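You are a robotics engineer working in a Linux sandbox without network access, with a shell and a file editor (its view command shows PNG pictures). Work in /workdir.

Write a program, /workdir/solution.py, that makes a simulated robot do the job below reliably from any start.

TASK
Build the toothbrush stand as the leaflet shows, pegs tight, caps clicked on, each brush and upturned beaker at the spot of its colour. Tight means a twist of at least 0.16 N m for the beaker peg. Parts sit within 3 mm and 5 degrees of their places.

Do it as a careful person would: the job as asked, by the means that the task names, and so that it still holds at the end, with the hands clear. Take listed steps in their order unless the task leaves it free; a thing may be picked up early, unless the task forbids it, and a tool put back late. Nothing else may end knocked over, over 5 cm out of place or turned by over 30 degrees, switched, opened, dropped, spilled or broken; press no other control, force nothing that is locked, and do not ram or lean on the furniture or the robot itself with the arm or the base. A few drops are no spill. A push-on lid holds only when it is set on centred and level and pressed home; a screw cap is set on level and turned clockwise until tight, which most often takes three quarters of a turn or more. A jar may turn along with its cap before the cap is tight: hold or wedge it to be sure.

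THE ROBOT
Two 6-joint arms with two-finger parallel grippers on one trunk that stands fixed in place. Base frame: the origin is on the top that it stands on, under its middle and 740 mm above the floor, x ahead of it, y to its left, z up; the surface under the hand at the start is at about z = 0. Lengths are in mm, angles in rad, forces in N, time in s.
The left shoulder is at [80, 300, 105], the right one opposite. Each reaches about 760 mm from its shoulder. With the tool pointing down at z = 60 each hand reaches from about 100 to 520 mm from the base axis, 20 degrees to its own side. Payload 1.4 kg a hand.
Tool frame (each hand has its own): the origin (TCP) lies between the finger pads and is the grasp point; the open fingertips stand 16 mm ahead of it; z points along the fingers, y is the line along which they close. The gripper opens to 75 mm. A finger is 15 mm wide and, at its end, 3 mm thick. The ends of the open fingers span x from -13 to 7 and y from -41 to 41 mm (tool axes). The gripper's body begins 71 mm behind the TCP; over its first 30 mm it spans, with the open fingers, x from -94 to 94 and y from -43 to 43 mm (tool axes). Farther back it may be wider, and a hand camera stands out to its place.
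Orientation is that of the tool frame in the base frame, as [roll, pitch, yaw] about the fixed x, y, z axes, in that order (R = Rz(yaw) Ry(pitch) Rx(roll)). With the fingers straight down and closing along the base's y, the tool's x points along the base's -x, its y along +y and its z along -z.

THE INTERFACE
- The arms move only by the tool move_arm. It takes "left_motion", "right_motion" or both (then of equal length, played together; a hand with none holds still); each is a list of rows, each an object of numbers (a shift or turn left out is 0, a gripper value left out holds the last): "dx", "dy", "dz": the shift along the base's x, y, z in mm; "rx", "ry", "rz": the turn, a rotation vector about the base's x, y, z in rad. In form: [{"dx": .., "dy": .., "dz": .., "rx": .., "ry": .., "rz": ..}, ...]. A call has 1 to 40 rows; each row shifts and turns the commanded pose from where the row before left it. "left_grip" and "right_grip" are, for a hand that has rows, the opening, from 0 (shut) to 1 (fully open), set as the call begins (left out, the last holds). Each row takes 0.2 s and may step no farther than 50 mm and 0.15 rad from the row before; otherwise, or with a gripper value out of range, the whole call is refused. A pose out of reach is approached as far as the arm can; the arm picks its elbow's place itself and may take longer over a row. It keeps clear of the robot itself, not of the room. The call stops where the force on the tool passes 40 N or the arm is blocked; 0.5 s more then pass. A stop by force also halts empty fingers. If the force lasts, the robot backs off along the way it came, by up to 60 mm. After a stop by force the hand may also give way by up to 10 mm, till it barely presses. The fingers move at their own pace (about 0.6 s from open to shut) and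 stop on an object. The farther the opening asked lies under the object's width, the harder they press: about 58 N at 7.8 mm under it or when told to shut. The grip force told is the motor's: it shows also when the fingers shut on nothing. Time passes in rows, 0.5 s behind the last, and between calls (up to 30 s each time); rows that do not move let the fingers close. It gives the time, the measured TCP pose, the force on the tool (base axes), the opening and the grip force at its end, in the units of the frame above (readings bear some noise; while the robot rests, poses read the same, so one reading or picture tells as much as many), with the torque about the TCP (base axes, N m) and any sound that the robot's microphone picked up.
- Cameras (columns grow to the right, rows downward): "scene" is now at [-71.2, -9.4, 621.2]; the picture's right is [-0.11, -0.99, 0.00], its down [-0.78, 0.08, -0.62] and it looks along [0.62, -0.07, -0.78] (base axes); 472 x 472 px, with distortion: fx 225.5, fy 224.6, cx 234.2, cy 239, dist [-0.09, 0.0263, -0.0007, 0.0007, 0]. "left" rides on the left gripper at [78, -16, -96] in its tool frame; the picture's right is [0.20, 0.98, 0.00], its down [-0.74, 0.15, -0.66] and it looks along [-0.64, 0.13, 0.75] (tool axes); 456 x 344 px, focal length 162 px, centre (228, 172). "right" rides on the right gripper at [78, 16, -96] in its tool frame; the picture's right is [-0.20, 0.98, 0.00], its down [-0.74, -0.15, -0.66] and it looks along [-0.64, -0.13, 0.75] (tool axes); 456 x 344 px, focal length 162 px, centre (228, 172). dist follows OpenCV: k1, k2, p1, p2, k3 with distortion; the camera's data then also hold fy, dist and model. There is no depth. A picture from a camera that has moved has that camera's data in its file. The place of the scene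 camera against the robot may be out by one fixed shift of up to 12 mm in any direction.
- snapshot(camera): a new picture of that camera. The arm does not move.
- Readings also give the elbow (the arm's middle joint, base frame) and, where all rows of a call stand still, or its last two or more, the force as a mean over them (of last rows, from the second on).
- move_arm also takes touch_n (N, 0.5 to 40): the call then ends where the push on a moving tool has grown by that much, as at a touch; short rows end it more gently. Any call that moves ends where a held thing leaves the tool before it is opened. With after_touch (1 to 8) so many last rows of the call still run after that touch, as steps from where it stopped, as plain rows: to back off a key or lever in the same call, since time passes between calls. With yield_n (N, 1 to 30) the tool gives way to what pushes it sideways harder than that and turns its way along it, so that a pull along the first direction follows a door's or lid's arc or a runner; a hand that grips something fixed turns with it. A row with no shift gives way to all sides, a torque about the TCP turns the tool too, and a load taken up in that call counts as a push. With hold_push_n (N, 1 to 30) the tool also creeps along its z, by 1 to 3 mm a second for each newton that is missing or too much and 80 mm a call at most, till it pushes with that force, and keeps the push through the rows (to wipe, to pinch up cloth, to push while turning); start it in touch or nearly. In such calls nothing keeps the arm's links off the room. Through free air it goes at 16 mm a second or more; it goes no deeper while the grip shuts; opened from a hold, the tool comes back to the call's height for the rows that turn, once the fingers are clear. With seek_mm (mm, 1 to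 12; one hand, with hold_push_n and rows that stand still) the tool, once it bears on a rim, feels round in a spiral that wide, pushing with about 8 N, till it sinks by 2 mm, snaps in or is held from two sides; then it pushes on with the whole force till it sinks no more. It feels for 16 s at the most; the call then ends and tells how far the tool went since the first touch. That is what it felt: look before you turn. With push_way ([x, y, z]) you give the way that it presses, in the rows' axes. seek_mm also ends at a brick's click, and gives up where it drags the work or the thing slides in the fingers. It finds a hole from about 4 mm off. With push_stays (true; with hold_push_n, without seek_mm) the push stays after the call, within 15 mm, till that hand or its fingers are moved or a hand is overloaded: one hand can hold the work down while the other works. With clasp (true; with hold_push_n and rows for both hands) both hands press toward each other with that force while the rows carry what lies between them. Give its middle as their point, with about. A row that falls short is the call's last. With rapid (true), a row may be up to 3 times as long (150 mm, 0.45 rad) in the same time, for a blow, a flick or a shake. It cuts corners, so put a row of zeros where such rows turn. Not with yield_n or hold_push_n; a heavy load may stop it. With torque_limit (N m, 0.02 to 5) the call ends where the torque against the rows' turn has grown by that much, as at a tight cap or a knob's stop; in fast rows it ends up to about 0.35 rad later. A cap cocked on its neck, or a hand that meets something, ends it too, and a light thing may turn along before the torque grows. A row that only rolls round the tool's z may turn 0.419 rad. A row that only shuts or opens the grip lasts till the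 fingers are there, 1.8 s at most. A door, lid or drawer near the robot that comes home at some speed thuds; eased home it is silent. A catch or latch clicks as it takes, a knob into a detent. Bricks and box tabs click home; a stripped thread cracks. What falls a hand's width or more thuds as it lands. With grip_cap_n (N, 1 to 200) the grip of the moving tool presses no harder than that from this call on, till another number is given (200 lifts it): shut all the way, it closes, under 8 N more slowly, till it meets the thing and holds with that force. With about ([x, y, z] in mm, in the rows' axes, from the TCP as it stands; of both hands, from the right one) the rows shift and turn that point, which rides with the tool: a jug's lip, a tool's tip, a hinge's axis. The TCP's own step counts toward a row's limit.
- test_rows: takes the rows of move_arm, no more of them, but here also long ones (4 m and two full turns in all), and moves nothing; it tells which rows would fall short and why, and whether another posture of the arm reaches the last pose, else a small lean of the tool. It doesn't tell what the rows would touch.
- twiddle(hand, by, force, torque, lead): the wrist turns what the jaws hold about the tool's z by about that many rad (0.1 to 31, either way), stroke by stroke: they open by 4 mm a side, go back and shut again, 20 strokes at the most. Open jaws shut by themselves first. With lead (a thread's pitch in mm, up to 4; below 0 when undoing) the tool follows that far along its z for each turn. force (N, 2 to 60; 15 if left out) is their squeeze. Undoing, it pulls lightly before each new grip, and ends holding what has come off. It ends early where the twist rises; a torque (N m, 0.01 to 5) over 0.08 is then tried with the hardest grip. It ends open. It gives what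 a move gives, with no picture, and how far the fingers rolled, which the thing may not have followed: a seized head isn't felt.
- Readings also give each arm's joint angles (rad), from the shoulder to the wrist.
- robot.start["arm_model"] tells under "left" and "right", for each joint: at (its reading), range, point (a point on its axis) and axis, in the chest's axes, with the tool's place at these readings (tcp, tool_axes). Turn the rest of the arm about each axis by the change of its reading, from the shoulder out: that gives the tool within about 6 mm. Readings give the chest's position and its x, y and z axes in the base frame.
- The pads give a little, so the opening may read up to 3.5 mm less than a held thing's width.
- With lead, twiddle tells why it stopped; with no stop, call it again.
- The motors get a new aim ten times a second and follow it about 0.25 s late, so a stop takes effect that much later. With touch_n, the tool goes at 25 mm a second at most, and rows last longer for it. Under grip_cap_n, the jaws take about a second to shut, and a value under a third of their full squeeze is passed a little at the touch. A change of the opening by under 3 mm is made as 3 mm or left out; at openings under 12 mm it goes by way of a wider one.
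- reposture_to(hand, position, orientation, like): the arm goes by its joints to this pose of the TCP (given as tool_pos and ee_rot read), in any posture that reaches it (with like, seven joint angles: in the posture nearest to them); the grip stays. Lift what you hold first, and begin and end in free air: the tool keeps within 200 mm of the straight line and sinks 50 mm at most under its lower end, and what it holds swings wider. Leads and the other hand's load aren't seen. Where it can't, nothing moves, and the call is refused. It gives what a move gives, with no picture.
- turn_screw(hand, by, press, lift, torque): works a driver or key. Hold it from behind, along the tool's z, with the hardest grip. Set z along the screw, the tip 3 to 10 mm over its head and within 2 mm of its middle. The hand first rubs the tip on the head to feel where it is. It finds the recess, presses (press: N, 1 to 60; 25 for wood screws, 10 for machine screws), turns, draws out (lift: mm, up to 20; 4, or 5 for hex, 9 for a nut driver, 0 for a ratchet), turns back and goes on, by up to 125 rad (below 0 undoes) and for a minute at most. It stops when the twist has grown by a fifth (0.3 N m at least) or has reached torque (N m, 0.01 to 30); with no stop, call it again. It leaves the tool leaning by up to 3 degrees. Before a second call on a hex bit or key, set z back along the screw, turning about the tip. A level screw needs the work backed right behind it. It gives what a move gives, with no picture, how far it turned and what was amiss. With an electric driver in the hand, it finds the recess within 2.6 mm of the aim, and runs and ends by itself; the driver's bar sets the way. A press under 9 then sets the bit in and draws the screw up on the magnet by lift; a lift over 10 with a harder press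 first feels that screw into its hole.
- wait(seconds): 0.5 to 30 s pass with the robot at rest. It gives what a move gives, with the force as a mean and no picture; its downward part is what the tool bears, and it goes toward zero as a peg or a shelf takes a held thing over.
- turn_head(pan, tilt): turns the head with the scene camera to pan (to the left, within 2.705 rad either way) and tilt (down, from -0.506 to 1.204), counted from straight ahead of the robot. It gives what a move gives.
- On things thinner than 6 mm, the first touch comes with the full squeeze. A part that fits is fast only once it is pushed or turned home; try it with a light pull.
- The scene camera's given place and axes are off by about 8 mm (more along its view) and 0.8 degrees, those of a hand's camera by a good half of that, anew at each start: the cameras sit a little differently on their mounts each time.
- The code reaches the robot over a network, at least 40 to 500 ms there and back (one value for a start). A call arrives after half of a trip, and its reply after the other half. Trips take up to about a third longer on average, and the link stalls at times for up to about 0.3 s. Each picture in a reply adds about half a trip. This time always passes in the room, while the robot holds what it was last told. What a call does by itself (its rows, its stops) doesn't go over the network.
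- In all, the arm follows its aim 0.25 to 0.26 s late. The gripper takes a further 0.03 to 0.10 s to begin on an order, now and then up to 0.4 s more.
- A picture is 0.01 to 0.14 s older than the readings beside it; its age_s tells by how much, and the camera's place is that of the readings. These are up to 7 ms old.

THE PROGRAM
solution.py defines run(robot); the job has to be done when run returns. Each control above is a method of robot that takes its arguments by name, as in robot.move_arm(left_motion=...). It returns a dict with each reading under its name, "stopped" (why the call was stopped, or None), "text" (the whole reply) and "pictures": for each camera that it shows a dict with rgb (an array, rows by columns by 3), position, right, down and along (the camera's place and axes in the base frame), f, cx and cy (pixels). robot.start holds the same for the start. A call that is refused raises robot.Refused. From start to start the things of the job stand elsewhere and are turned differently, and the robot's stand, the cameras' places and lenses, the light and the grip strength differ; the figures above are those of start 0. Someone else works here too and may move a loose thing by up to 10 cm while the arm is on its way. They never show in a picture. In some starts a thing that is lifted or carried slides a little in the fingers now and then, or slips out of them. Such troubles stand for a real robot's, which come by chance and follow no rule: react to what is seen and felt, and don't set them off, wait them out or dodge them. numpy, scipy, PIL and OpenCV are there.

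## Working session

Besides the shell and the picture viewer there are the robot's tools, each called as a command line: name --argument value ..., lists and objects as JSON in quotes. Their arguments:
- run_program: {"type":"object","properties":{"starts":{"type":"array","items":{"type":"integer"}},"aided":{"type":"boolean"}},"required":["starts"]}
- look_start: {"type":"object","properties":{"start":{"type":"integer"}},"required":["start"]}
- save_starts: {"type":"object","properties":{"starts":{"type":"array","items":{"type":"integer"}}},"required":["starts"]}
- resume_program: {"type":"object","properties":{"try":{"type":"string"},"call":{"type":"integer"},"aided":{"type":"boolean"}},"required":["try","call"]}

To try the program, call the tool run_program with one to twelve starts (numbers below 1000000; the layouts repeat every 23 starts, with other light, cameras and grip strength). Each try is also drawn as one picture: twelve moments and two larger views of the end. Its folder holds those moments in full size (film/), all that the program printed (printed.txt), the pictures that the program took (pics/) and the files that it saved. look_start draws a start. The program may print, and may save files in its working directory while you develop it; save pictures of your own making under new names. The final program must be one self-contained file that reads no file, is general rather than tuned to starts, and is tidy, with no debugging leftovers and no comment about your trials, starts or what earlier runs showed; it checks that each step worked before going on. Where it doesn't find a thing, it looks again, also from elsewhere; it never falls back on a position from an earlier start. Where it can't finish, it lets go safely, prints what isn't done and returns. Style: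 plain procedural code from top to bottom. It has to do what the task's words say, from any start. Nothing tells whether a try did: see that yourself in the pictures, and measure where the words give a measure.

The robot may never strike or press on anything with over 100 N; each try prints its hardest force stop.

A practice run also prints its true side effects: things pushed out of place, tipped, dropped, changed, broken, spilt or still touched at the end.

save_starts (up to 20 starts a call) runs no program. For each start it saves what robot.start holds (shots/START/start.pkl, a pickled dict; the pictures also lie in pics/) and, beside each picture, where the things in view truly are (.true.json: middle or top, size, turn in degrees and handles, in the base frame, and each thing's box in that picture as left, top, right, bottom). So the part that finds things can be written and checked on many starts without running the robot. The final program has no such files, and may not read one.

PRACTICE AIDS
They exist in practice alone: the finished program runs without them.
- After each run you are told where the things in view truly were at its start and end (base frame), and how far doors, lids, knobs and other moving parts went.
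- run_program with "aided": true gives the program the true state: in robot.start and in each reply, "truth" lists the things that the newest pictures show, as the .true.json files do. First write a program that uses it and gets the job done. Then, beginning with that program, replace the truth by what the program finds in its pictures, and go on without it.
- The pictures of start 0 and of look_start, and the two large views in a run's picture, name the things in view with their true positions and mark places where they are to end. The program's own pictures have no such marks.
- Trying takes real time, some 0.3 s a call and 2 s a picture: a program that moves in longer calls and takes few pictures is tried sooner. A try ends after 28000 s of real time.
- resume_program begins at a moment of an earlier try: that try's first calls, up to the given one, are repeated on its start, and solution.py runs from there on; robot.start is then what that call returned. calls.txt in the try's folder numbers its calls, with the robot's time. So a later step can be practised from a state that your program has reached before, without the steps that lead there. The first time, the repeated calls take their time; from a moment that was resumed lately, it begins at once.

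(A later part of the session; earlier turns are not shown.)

View /workdir/start0/pics/000_scene.png

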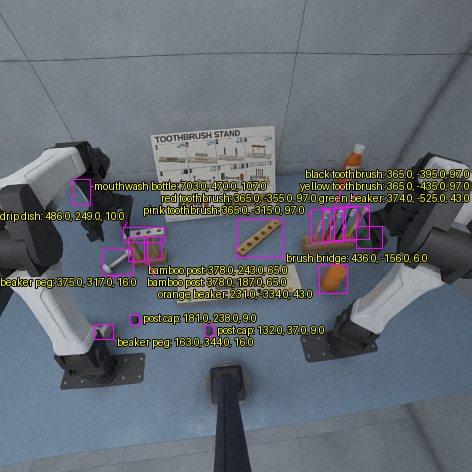

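```bash
cd /workdir; cat dev/mont.py; cat dev/lib0.py; export OMP_NUM_THREADS=1; python dev/t1.py 0,3,9,10; cat shots/0/pics/000_scene.true.json | head -c 5000
```

```text
import pickle,sys,numpy as np,cv2
def snaps(path):
    return [e for e in pickle.load(open(path,'rb')) if e[0]=='snap']
def mont(ims,cols,out,sc=1,gain=1):
    H=max(i.shape[0] for i in ims);W=max(i.shape[1] for i in ims)
    rows=(len(ims)+cols-1)//cols;M=np.zeros((rows*H,cols*W,3),np.uint8)
    for k,i in enumerate(ims): M[k//cols*H:k//cols*H+i.shape[0],k%cols*W:k%cols*W+i.shape[1]]=i
    if sc!=1: M=cv2.resize(M,None,fx=sc,fy=sc,interpolation=cv2.INTER_CUBIC)
    cv2.imwrite(out,M[...,::-1])
if __name__=='__main__':
    S=snaps(sys.argv[1]);ix=list(map(int,sys.argv[2].split(',')))
    mont([np.asarray(S[i][3]['pictures'][S[i][1]]['rgb'])[:200] for i in ix],3,'v/a.png',1.3)
import numpy as np, pickle, time
from scipy.spatial.transform import Rotation as Rot
LOG=[]
SG={'left':-1,'right':1}
def rpy(r): return Rot.from_euler('xyz',r).as_matrix()
def Rx(t): return Rot.from_rotvec([t,0,0]).as_matrix()
def Ry(t): return Rot.from_rotvec([0,t,0]).as_matrix()
def Rz(t): return Rot.from_rotvec([0,0,t]).as_matrix()
def T(R,p):
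    M=np.eye(4);M[:3,:3]=R;M[:3,3]=p;return M
def tool(yaw,tilt,side=0):
    return Rz(yaw)@Rx(side)@Ry(-tilt)@np.diag([-1.,1,-1])
L1,L2,B,L3,L4,OX=264.1,252.3,0.2407,72.9,167.7,44.
def qof(r,h):
    j=r[h+'_joint angles'];s=SG[h]
    return np.array([s*j[0],j[1],j[3],j[4],s*(j[5]-np.pi/2),s*j[6]])
def fk(h,q):
    p=np.array([60,-300.*SG[h],105]); M=Rz(q[0])
    p=p+M@[20,0,0]; M=M@Ry(q[1]); p=p+M@[0,0,L1]
    M=M@Ry(q[2]); p=p+M@Ry(-B)@[0,0,L2]
    M=M@Ry(q[3]); p=p+M@[0,0,L3]
    M=M@Rx(q[4])@Rz(q[5])
    return T(M,p+M@[OX,0,L4])
LO=np.array([-2.58,-1.53,0.04,-1.53,-1.53,-2.05]);HI=np.array([2.58,2.05,3.05,1.53,1.53,2.05])
def ik(h,P):
    M=P[:3,:3];W=P[:3,3]-M@[OX,0,L4]-[60,-300.*SG[h],105]
    a=np.arctan2(W[1],W[0]);N=Rz(-a)@M
    ph=-np.arcsin(N[1,2]);th=np.arctan2(N[0,2],N[2,2])
    if th<-1: th+=2*np.pi
    ps=np.arctan2(N[1,0],N[1,1])
    r=np.hypot(W[0],W[1])-20-L3*np.sin(th);z=W[2]-L3*np.cos(th)
    c=(r*r+z*z-L1**2-L2**2)/(2*L1*L2)
    if abs(c)>1: return None
    e=np.arccos(c);q1=np.arctan2(r,z)-np.arctan2(L2*np.sin(e),L1+L2*c)
    q=np.array([a,q1,e+B,th-q1-e-B,ph,ps])
    return q if (q>LO).all() and (q<HI).all() else None
class Arm:
    def __init__(s,robot,h):
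        s.r=robot;s.h=h;st=robot.start;s.last=st
        s.cmd=T(rpy(st[h+'_ee_rot']),st[h+'_tool_pos'])
    def path(s,Ps,**kw):
        rows=[];c=s.cmd
        for P in Ps:
            d=P[:3,3]-c[:3,3]; rv=Rot.from_matrix(P[:3,:3]@c[:3,:3].T).as_rotvec()
            n=int(max(1,np.ceil(np.linalg.norm(d)/49),np.ceil(np.linalg.norm(rv)/0.149)))
            rows+=[dict(zip(('dx','dy','dz','rx','ry','rz'),map(float,np.r_[d,rv]/n)))]*n; c=P
        if 'grip' in kw: kw[s.h+'_grip']=kw.pop('grip')
        r=s.r.move_arm(**{s.h+'_motion':rows},**kw)
        s.cmd=c;s.last=r
        LOG.append(('go',s.h,c,kw,r))
        x=[l for l in r['text'].split('\n') if not l.startswith(('left_','right_','time_s','chest','head pan','left joints','right joints'))]
        if x or r['stopped']: print(s.h,r['stopped'],x)
        return r
    def goq(s,q,**kw):
        q0=ik(s.h,s.cmd)
        n=int(max(1,np.ceil(np.abs(q-q0).max()/0.11),np.ceil(np.linalg.norm(fk(s.h,q)[:3,3]-s.cmd[:3,3])/40)))
        return s.path([fk(s.h,q0+(q-q0)*t) for t in np.arange(1,n+1)/n],**kw)
    def go(s,p,R,**kw):
        q=ik(s.h,T(R,p))
        if q is None: print('no ik',s.h,p); return None
        return s.goq(q,**kw)
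    def sync(s,p,R):
        r=s.r.reposture_to(hand=s.h,position=list(map(float,p)),orientation=list(map(float,Rot.from_matrix(R).as_euler('xyz'))))
        s.cmd=T(R,p);s.last=r;LOG.append(('go',s.h,s.cmd,{'rep':1},r));return r
    def snap(s,c=None):
        r=s.r.snapshot(camera=c or s.h); LOG.append(('snap',c or s.h,s.last,r)); return r
def save(): pickle.dump(LOG,open('log.pkl','wb'))
0 2.3  1:0.91 1:0.88 no-leaflet no-brush* no-beaker* no-peg* no-cap*
3 1.9  1:0.92 1:0.90 no-leaflet no-brush* no-brush* no-beaker* no-peg* no-cap*
9 2.2  1:0.92 1:0.91 no-leaflet* no-post* no-brush* no-brush* no-peg* BAD-peg[946. 283.  16.] no-cap* no-cap*
10 2.0  1:0.92 1:0.93 no-foot no-leaflet no-rack no-post* no-post* no-brush* no-brush* no-brush* no-brush* BAD-bridge[ 374. -183.    6.] no-dish* no-beaker* no-beaker* BAD-peg[300. 226.  16.] BAD-peg[322. 338.  16.] no-cap* no-cap*
{"time_s": 0.0, "things": [{"name": "drip dish", "centre": [486.0, 249.0, 10.0], "size": [140.0, 32.0, 19.0], "yaw": 94.0, "tilt": 0, "foot_top_z": [0.0, 19.0], "box": [123, 227, 164, 242]}, {"name": "brush bridge", "centre": [436.0, -156.0, 6.0], "size": [204.0, 34.0, 12.0], "yaw": 128.0, "tilt": 0, "foot_top_z": [0.0, 12.0], "box": [236, 219, 282, 257]}, {"name": "bamboo post", "centre": [378.0, 243.0, 65.0], "size": [19.0, 19.0, 115.0], "yaw": -90.0, "tilt": 0, "foot_top_z": [7.0, 122.0], "box": [128, 237, 144, 261]}, {"name": "bamboo post", "centre": [378.0, 187.0, 65.0], "size": [19.0, 19.0, 115.0], "yaw": -90.0, "tilt": 0, "foot_top_z": [7.0, 122.0], "box": [147, 236, 161, 259]}, {"name": "green beaker", "centre": [374.0, -525.0, 43.0], "size": [56.0, 56.0, 86.0], "yaw": -119.0, "tilt": 0, "foot_top_z": [0.0, 86.0], "box": [356, 226, 382, 248]}, {"name": "orange beaker", "centre": [231.0, -334.0, 43.0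], "size": [56.0, 56.0, 86.0], "yaw": 126.0, "tilt": 0, "foot_top_z": [0.0, 86.0], "box": [319, 264, 347, 293]}, {"name": "red toothbrush", "centre": [365.0, -355.0, 97.0], "size": [12.0, 18.0, 185.0], "yaw": -90.0, "tilt": 0, "foot_top_z": [4.0, 189.0], "box": [323, 208, 343, 241]}, {"name": "yellow toothbrush", "centre": [365.0, -435.0, 97.0], "size": [12.0, 18.0, 185.0], "yaw": -90.0, "tilt": 0, "foot_top_z": [4.0, 189.0], "box": [345, 206, 369, 239]}, {"name": "pink toothbrush", "centre": [365.0, -315.0, 97.0], "size": [12.0, 18.0, 185.0], "yaw": -90.0, "tilt": 0, "foot_top_z": [4.0, 189.0], "box": [311, 209, 330, 242]}, {"name": "black toothbrush", "centre": [365.0, -395.0, 97.0], "size": [12.0, 18.0, 185.0], "yaw": -90.0, "tilt": 0, "foot_top_z": [4.0, 189.0], "box": [334, 207, 356, 240]}, {"name": "post cap", "centre": [132.0, 37.0, 9.0], "size": [21.0, 21.0, 17.0], "yaw": 167.0, "tilt": 0, "foot_top_z": [0.0, 17.0], "box": [205, 325, 213, 336]}, {"name": "beaker peg", "centre": [163.0, 344.0, 16.0], "size": [36.0, 36.0, 95.0], "yaw": 74.0, "tilt": 87, "foot_top_z": [-4.0, 36.0], "box": [94, 324, 113, 339]}, {"name": "post cap", "centre": [181.0, 238.0, 9.0], "size": [21.0, 21.0, 17.0], "yaw": 179.0, "tilt": 0, "foot_top_z": [0.0, 17.0], "box": [130, 315, 139, 324]}, {"name": "beaker peg", "centre": [375.0, 317.0, 16.0], "size": [36.0, 36.0, 95.0], "yaw": -45.0, "tilt": 87, "foot_top_z": [-4.0, 36.0], "box": [102, 249, 133, 275]}, {"name": "mouthwash bottle", "centre": [703.0, 470.0, 107.0], "size": [76.0, 76.0, 213.0], "yaw": -95.0, "tilt": 0, "foot_top_z": [0.0, 213.0], "box": [73, 179, 90, 205]}, {"name": "lid", "centre": [703.0, 470.0, 202.0], "size": [38.0, 38.0, 30.0], "yaw": -95.0, "tilt": 0, "foot_top_z": [187.0, 217.0]}]}
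```

```bash
cd /workdir; export OMP_NUM_THREADS=1; cat > dev/t5.py <<'EOF'
from h import *
import io,contextlib
ims=[]
for s in map(int,sys.argv[1].split(',')):
    m=load();st=pickle.load(open(f'shots/{s}/start.pkl','rb'));m.set_up(m.Bag(start=st));W=m.world
    v=m.view_of('scene',st['pictures']['scene']);m.map_table(v)
    f=m.unexplained(v,m.stage(v))
    im=v.rgb.astype(np.uint8).copy();im[~f]=im[~f]*[1,0.5,0.5]
    ims.append(im)
mont(ims,2,'v/a.png',1.5)
EOF
python dev/t5.py 0,3,9,10
```

```text
(no output)
```

View /workdir/v/a.png

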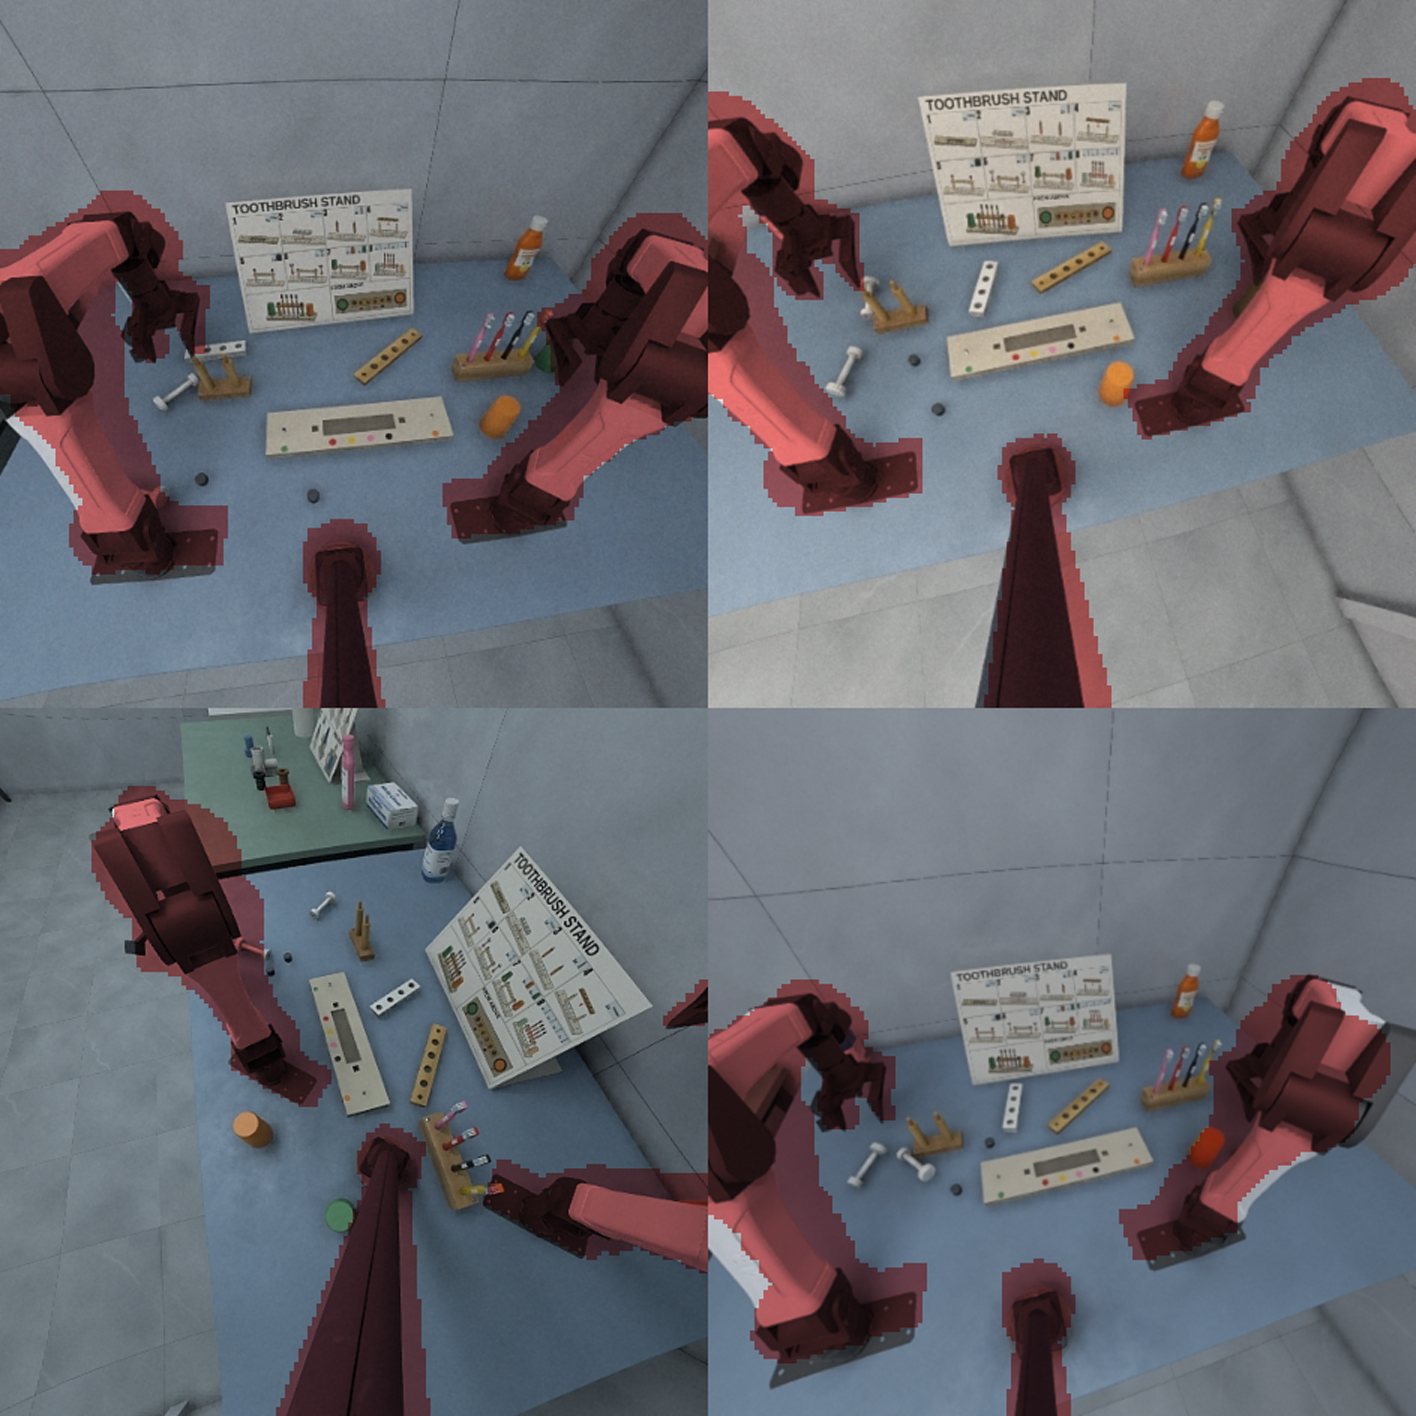

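```bash
cd /workdir; export OMP_NUM_THREADS=1; cat > dev/t6.py <<'EOF'
from h import *
import io,contextlib
ims=[];name=sys.argv[2]
for s in map(int,sys.argv[1].split(',')):
    m=load();st=pickle.load(open(f'shots/{s}/start.pkl','rb'));m.set_up(m.Bag(start=st));W=m.world
    v=m.view_of('scene',st['pictures']['scene']);m.map_table(v)
    if name!='foot': m.find(m.named('foot')[0],v)
    t=m.named(name)[0];G=list(m.guesses(t,v,m.unexplained(v,m.stage(v)),t.kind.rests))
    im=cv2.resize(v.rgb.astype(np.uint8),None,fx=2,fy=2);L=cv2.resize(m.likeness(v,t.paint),None,fx=2,fy=2)
    im[...,1]=np.maximum(im[...,1],(L*200).astype(np.uint8))
    to=np.linalg.inv(m.eye_of(v)[0]);size=np.ptp(t.points,axis=0).max()
    for g in G:
        root=m.doubt_of(g,3+size/25,8,0.025,0.1,t.points.mean(0))
        f=m.fit(v,m.stage(v),t,to@g,root)
        print(s,g[:3,3].round(),np.degrees(np.arctan2(g[1,0],g[0,0])).round(),f and (round(f.quality,2),f.count,round(f.share,2),round(f.surprise,1)))
        if f:
            for uv,o,k in zip(f.edges.pixels,f.offsets,f.found): cv2.circle(im,tuple(map(int,np.round(uv*2+.5))),1,(0,0,255) if k and abs(o)<.8 else (255,0,0),-1)
    ims.append(im[100:700])
mont(ims,2,'v/a.png',1)
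EOF
python dev/t6.py 0,3,9,10 leaflet; python - <<'EOF'
import json
for s in range(0,23):
    for c in ('scene',):
        T=json.load(open(f'/workdir/shots/{s}/pics/000_{c}.true.json'))['things']
        print(s,[(t['name'],t['centre'],t['size'],t['yaw']) for t in T if 'leaf' in t['name'] or 'bottle' in t['name'] or 'sheet' in t['name']])
EOF
```

```text
0 [('mouthwash bottle', [703.0, 470.0, 107.0], [76.0, 76.0, 213.0], -95.0)]
1 [('mouthwash bottle', [703.0, 420.0, 107.0], [76.0, 76.0, 213.0], -95.0)]
2 [('mouthwash bottle', [703.0, 470.0, 107.0], [76.0, 76.0, 213.0], -95.0)]
3 [('mouthwash bottle', [703.0, 470.0, 107.0], [76.0, 76.0, 213.0], -95.0)]
4 [('mouthwash bottle', [703.0, 470.0, 107.0], [76.0, 76.0, 213.0], -95.0)]
5 [('mouthwash bottle', [703.0, 470.0, 107.0], [76.0, 76.0, 213.0], -95.0)]
6 [('mouthwash bottle', [703.0, 470.0, 107.0], [76.0, 76.0, 213.0], -95.0), ('leaflet', [518.0, -68.0, 133.0], [420.0, 193.0, 265.0], -86.0)]
7 [('mouthwash bottle', [703.0, 470.0, 107.0], [76.0, 76.0, 213.0], -95.0), ('leaflet', [619.0, -11.0, 133.0], [420.0, 193.0, 265.0], -89.0)]
8 [('mouthwash bottle', [703.0, 470.0, 107.0], [76.0, 76.0, 213.0], -95.0)]
9 [('shower gel bottle', [151.0, -490.0, 88.0], [68.0, 42.0, 175.0], -130.0), ('leaflet', [475.0, -62.0, 133.0], [420.0, 193.0, 265.0], -138.0)]
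10 [('mouthwash bottle', [703.0, 420.0, 107.0], [76.0, 76.0, 213.0], -95.0)]
11 [('mouthwash bottle', [703.0, 470.0, 107.0], [76.0, 76.0, 213.0], -95.0)]
12 [('mouthwash bottle', [703.0, 470.0, 107.0], [76.0, 76.0, 213.0], -95.0)]
13 [('leaflet', [591.0, -99.0, 133.0], [420.0, 193.0, 265.0], -103.0)]
14 [('mouthwash bottle', [703.0, 420.0, 107.0], [76.0, 76.0, 213.0], -95.0)]
15 [('shower gel bottle', [151.0, -490.0, 88.0], [68.0, 42.0, 175.0], -130.0)]
16 [('mouthwash bottle', [703.0, 420.0, 107.0], [76.0, 76.0, 213.0], -95.0), ('leaflet', [609.0, -62.0, 133.0], [420.0, 193.0, 265.0], -91.0)]
17 [('mouthwash bottle', [653.0, 420.0, 107.0], [76.0, 76.0, 213.0], -95.0)]
18 [('leaflet', [622.0, 32.0, 133.0], [420.0, 193.0, 265.0], -93.0)]Traceback (most recent call last):
  File "<stdin>", line 5, in <module>
KeyError: 'size'
```

View /workdir/v/a.png

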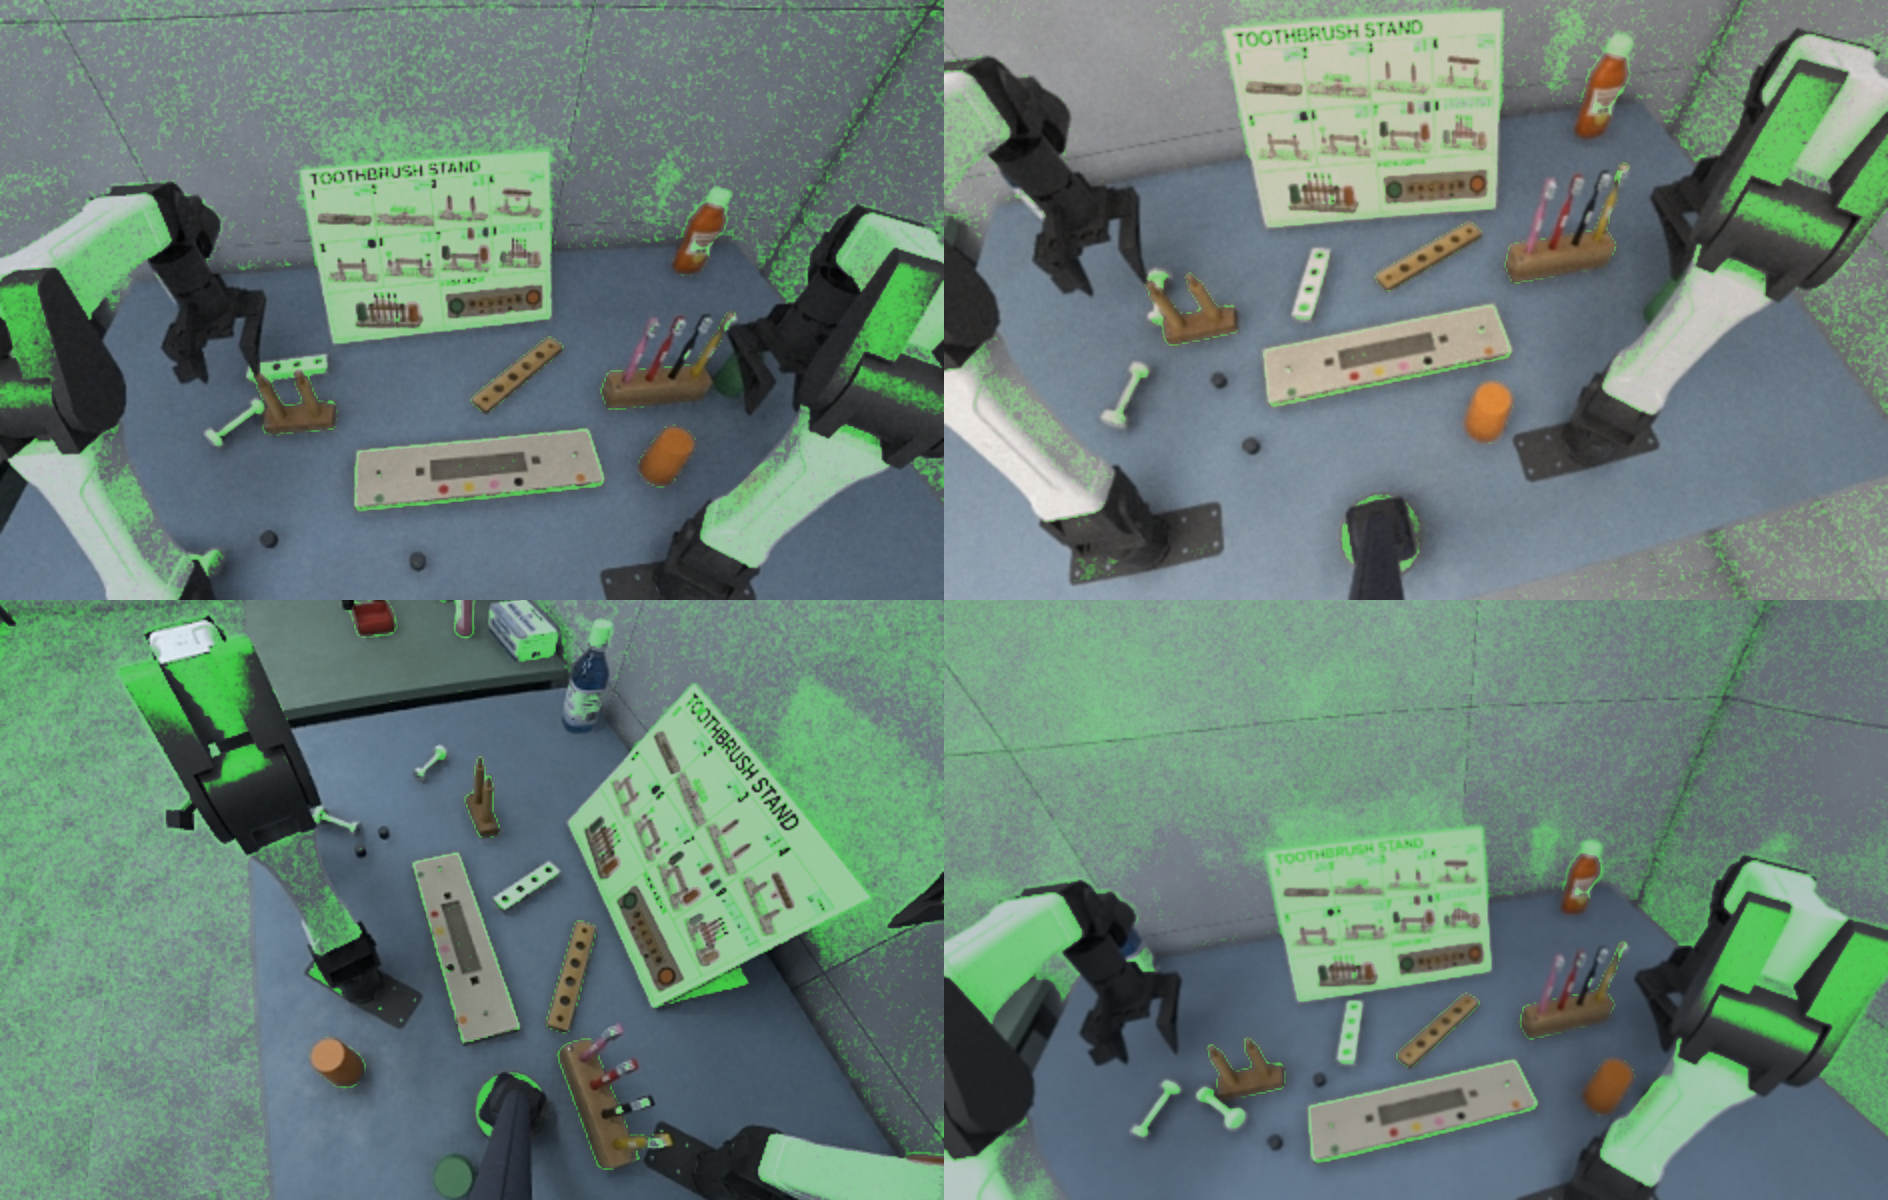

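```bash
cd /workdir; export OMP_NUM_THREADS=1; cat > dev/t7.py <<'EOF'
from h import *
for s in range(40):
    T=json.load(open(f'shots/{s}/pics/000_scene.true.json'))['things']
    L=[t for t in T if t['name']=='leaflet' and 'size' in t]
    if not L: continue
    m=load();st=pickle.load(open(f'shots/{s}/start.pkl','rb'));m.set_up(m.Bag(start=st));W=m.world
    v=m.view_of('scene',st['pictures']['scene'])
    P=m.shift(*L[0]['centre'][:2])@m.turn(2,np.radians(L[0]['yaw']));to=np.linalg.inv(m.eye_of(v)[0])@P
    u,w=np.meshgrid(np.linspace(-190,190,40),np.linspace(.1,.9,30))
    px=m.pixels_of(v,m.carry(to,np.stack([u,-96+118*w,265*w],-1)));c=m.lookup(v.colours,px).reshape(-1,3)
    px=m.pixels_of(v,m.carry(to,np.stack([u*2,22+0*w,320+200*w],-1)));d=m.lookup(v.colours,px).reshape(-1,3)
    print(s,np.percentile(c,[30,50,80],axis=0).T.ravel(),'wall',np.percentile(d,[50,95],axis=0).T.ravel(), px[...,1].min().round())
EOF
python dev/t7.py
```

```text
6 [ 0.33  0.34  0.39 -0.    0.    0.02  0.15  0.31  0.39] wall [ 0.2   0.21 -0.01  0.    0.16  0.22] 50.0
7 [ 0.32  0.33  0.4  -0.    0.    0.02  0.1   0.26  0.36] wall [ 0.21  0.23 -0.01  0.    0.14  0.18] -83.0
9 [0.33 0.33 0.4  0.   0.   0.02 0.26 0.44 0.5 ] wall [ 0.2   0.22 -0.01  0.    0.24  0.3 ] -75.0
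13 [0.32 0.33 0.41 0.   0.   0.02 0.01 0.15 0.27] wall [ 0.2   0.22 -0.01 -0.   -0.07 -0.02] -105.0
16 [0.32 0.33 0.41 0.   0.   0.02 0.11 0.33 0.37] wall [ 0.2   0.21 -0.01 -0.    0.16  0.24] -42.0
18 [0.32 0.33 0.4  0.   0.01 0.02 0.12 0.28 0.37] wall [ 0.2   0.21 -0.01 -0.    0.14  0.21] 22.0
20 [0.31 0.32 0.39 0.   0.   0.02 0.15 0.31 0.39] wall [ 0.2   0.21 -0.01 -0.01  0.21  0.28] -11.0
22 [0.32 0.33 0.39 0.   0.   0.01 0.26 0.41 0.48] wall [ 0.21  0.23 -0.01  0.    0.24  0.3 ] -125.0
29 [ 0.33  0.34  0.41 -0.    0.    0.02  0.14  0.32  0.39] wall [ 0.2   0.22 -0.01  0.    0.16  0.21] 45.0
30 [0.32 0.33 0.41 0.   0.   0.02 0.09 0.24 0.32] wall [ 0.21  0.22 -0.01 -0.    0.1   0.13] 28.0
32 [ 0.32  0.33  0.4  -0.    0.    0.02  0.29  0.44  0.54] wall [ 0.21  0.23 -0.01 -0.    0.38  0.41] -144.0
34 [ 0.32  0.33  0.41 -0.    0.    0.02  0.09  0.28  0.36] wall [ 0.2   0.22 -0.01 -0.    0.13  0.19] 38.0
36 [0.33 0.33 0.41 0.   0.01 0.02 0.14 0.34 0.39] wall [ 0.21  0.22 -0.01 -0.    0.14  0.2 ] -95.0
39 [ 0.32  0.33  0.38 -0.    0.    0.01  0.19  0.32  0.37] wall [ 0.2   0.22 -0.01  0.    0.17  0.23] -12.0
```

```bash
cd /workdir; export OMP_NUM_THREADS=1; python - <<'EOF'
import re
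def sub(f,a,b):
    s=open(f).read(); assert a in s,(f,a); open(f,'w').write(s.replace(a,b))
sub('src/b_parts.py','''    "dark": [''','''    "paper": [(0.33, 0.45), (-0.01, 0.03), (-0.3, 0.9)],
    "dark": [''')
sub('src/b_parts.py','("leaflet", "white")','("leaflet", "paper")')
sub('src/e_vision.py','lengths.sum() / 2.5, 10, 200','lengths.sum() / 2.5, 16, 200')
sub('src/f_find.py','''        sighting = fit(view, scenery, thing, to_eye @ pose, root)
''','''        eye_slopes = adjoint(inv(pose)) @ eye_of(view)[1]
        if not fixture:
            root = root_of(root @ root.T + eye_slopes @ world.covariance @ eye_slopes.T)
        sighting = fit(view, scenery, thing, to_eye @ pose, root)
''')
EOF
python dev/t6.py 0,3,9,10 leaflet; python dev/t1.py all
```

```text
0 [714. -24.   0.] 90.0 (np.float64(0.63), np.int64(83), 1.0, np.float64(4.9))
0 [701. -37.   0.] -90.0 (np.float64(0.86), np.int64(128), 1.0, np.float64(5.8))
3 [ 734. -115.    0.] 80.0 (np.float64(0.61), np.int64(79), 1.0, np.float64(3.8))
3 [ 707. -134.    0.] -100.0 (np.float64(0.83), np.int64(122), 1.0, np.float64(5.2))
9 [505. -91.   0.] 40.0 (np.float64(0.57), np.int64(74), 1.0, np.float64(3.1))
9 [422. -56.   0.] -140.0 (np.float64(0.67), np.int64(94), 1.0, np.float64(6.2))
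10 [ 674. -103.    0.] 90.0 (np.float64(0.72), np.int64(84), 1.0, np.float64(4.2))
10 [ 679. -107.    0.] -90.0 (np.float64(0.88), np.int64(117), 1.0, np.float64(5.9))
0 2.8  1:0.91 1:0.88 no-brush* no-brush* no-beaker* no-peg* no-cap*
1 2.4  1:0.93 1:0.86 no-brush* no-brush* no-beaker* no-peg*
2 2.2  1:0.91 1:0.93 no-brush* no-brush* no-cap*
3 2.1  1:0.92 1:0.90 no-leaflet no-brush* no-brush* no-beaker* no-peg* BAD-cap[ 777. -695.    8.]
4 2.5  1:0.87 1:0.88 BAD-post[395. 285.  64.] no-brush* no-brush* BAD-brush[ 376. -279.   97.] BAD-brush[ 375. -359.   97.] BAD-bridge[ 165. -257.    6.] BAD-dish[492. 217.   9.] BAD-beaker[ 257. -399.   43.] BAD-beaker[ 279. -309.   43.] BAD-peg[412. 354.  16.] no-peg* no-cap* no-cap*
5 2.4  1:0.92 1:0.90 no-leaflet no-brush* no-brush*
6 2.1  1:0.86 1:0.94 BAD-leaflet[582. -80. 133.] no-brush* no-brush* BAD-brush[ 353. -365.   97.] no-brush* no-beaker* no-peg* no-cap* no-cap*
7 2.3  1:0.90 1:0.91 BAD-foot[299. -57.  11.] BAD-leaflet[768.   5. 132.] BAD-post[430. 249.  64.] BAD-post[428. 192.  64.] no-brush* no-brush* BAD-brush[ 402. -315.   96.] no-brush* BAD-bridge[ 512. -160.    6.] BAD-dish[468.  45.   9.] no-beaker* BAD-peg[323. 350.  16.] no-peg BAD-cap[ 847. -299.    8.] BAD-cap[ 836. -717.    8.]
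8 2.1  1:0.91 1:0.91 no-post* no-post* no-brush* no-brush* no-dish* no-beaker* no-cap*
9 2.4  1:0.92 1:0.91 no-leaflet* no-brush* no-brush* BAD-peg[949. 281.  16.] no-cap* BAD-cap[738.  16.   8.]
10 2.5  1:0.92 1:0.93 BAD-post[333. 199.  64.] BAD-post[333. 143.  64.] no-brush* no-brush* BAD-brush[ 323. -398.   97.] no-brush* no-bridge* no-dish* no-beaker* no-beaker* BAD-peg[315. 330.  16.] BAD-peg[294. 222.  16.] no-cap* no-cap*
11 2.1  1:0.89 1:0.93 no-post* no-brush* no-brush* no-brush* BAD-peg[299. 269.  16.] no-peg* no-cap* no-cap*
12 2.7  1:0.89 1:0.92 no-brush* no-brush* no-cap*
13 1.9  1:0.90 False:0.50 no-brush* no-brush*
14 2.3  1:0.89 1:0.89 no-leaflet no-brush* no-brush* no-brush* no-bridge* no-beaker* BAD-cap[ 658. -798.    8.] no-cap*
15 2.8  1:0.86 1:0.89 no-leaflet no-post* no-brush* no-brush* no-brush* no-beaker* BAD-peg[948. 287.  16.] BAD-peg[971. 264.  16.] no-cap* no-cap*
16 2.3  1:0.93 1:0.93 no-leaflet* no-brush* no-brush*
17 2.5  1:0.93 1:0.93 no-leaflet no-brush* no-brush*
18 2.3  1:0.92 False:0.59 BAD-leaflet[726.  26. 132.] no-brush* no-brush* no-beaker*
19 2.0  1:0.91 1:0.90 no-brush* no-brush* no-brush* no-beaker* no-beaker* no-peg no-cap* no-cap*
20 2.6  1:0.92 1:0.91 no-leaflet* no-brush* no-brush* no-beaker*
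21 2.0  1:0.92 1:0.92 no-leaflet no-brush* no-brush* no-beaker* no-cap* BAD-cap[ 790. -759.    9.]
22 2.6  1:0.94 1:0.90 no-leaflet* no-holder no-post* no-post* no-brush* no-brush* no-brush* BAD-cap[580. 866.   8.] no-cap*
23 2.1  1:0.91 1:0.91 no-brush* no-brush* no-peg* no-cap* no-cap*
24 2.3  1:0.94 1:0.91 no-brush* no-brush* no-brush* no-beaker* no-peg* no-cap* no-cap*
25 2.2  1:0.92 1:0.92 no-brush* no-brush* no-cap*
26 2.0  1:0.90 1:0.92 no-brush* no-beaker*
27 2.0  1:0.90 1:0.93 no-leaflet no-brush* no-brush* no-bridge* no-peg* no-cap*
28 1.9  1:0.91 1:0.87 no-leaflet no-brush* no-cap* no-cap*
29 1.9  1:0.94 1:0.90 BAD-leaflet[598. -71. 133.] no-brush* no-brush* no-brush* no-beaker* no-peg* no-cap* no-cap*
30 2.0  1:0.92 1:0.95 no-leaflet* no-brush* no-brush* no-beaker* no-peg
31 2.5  1:0.92 1:0.90 no-brush* BAD-peg[463. 388.  16.]
32 2.6  1:0.86 1:0.92 no-leaflet* BAD-peg[965. 290.  16.] no-peg* BAD-cap[684. 744.   8.] no-cap*
33 2.1  1:0.93 1:0.93 no-brush* no-brush* no-brush* no-brush* no-dish* no-beaker* no-cap*
34 1.8  1:0.92 1:0.92 no-leaflet* no-brush* no-brush* no-peg* no-cap*
35 1.9  1:0.92 1:0.93 no-brush* no-brush* no-brush* BAD-cap[ 768. -718.    8.]
36 2.1  1:0.92 False:0.58 no-brush*
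37 2.0  1:0.90 1:0.93 no-leaflet no-brush* no-brush* no-beaker* no-cap*
38 2.0  1:0.91 1:0.80 no-leaflet no-post* no-post* no-brush* no-brush* no-peg* no-peg* BAD-cap[508. 907.   9.] no-cap*
39 1.9  1:0.93 1:0.94 no-leaflet* no-brush* no-brush* no-brush* no-brush* no-cap* no-cap*
```

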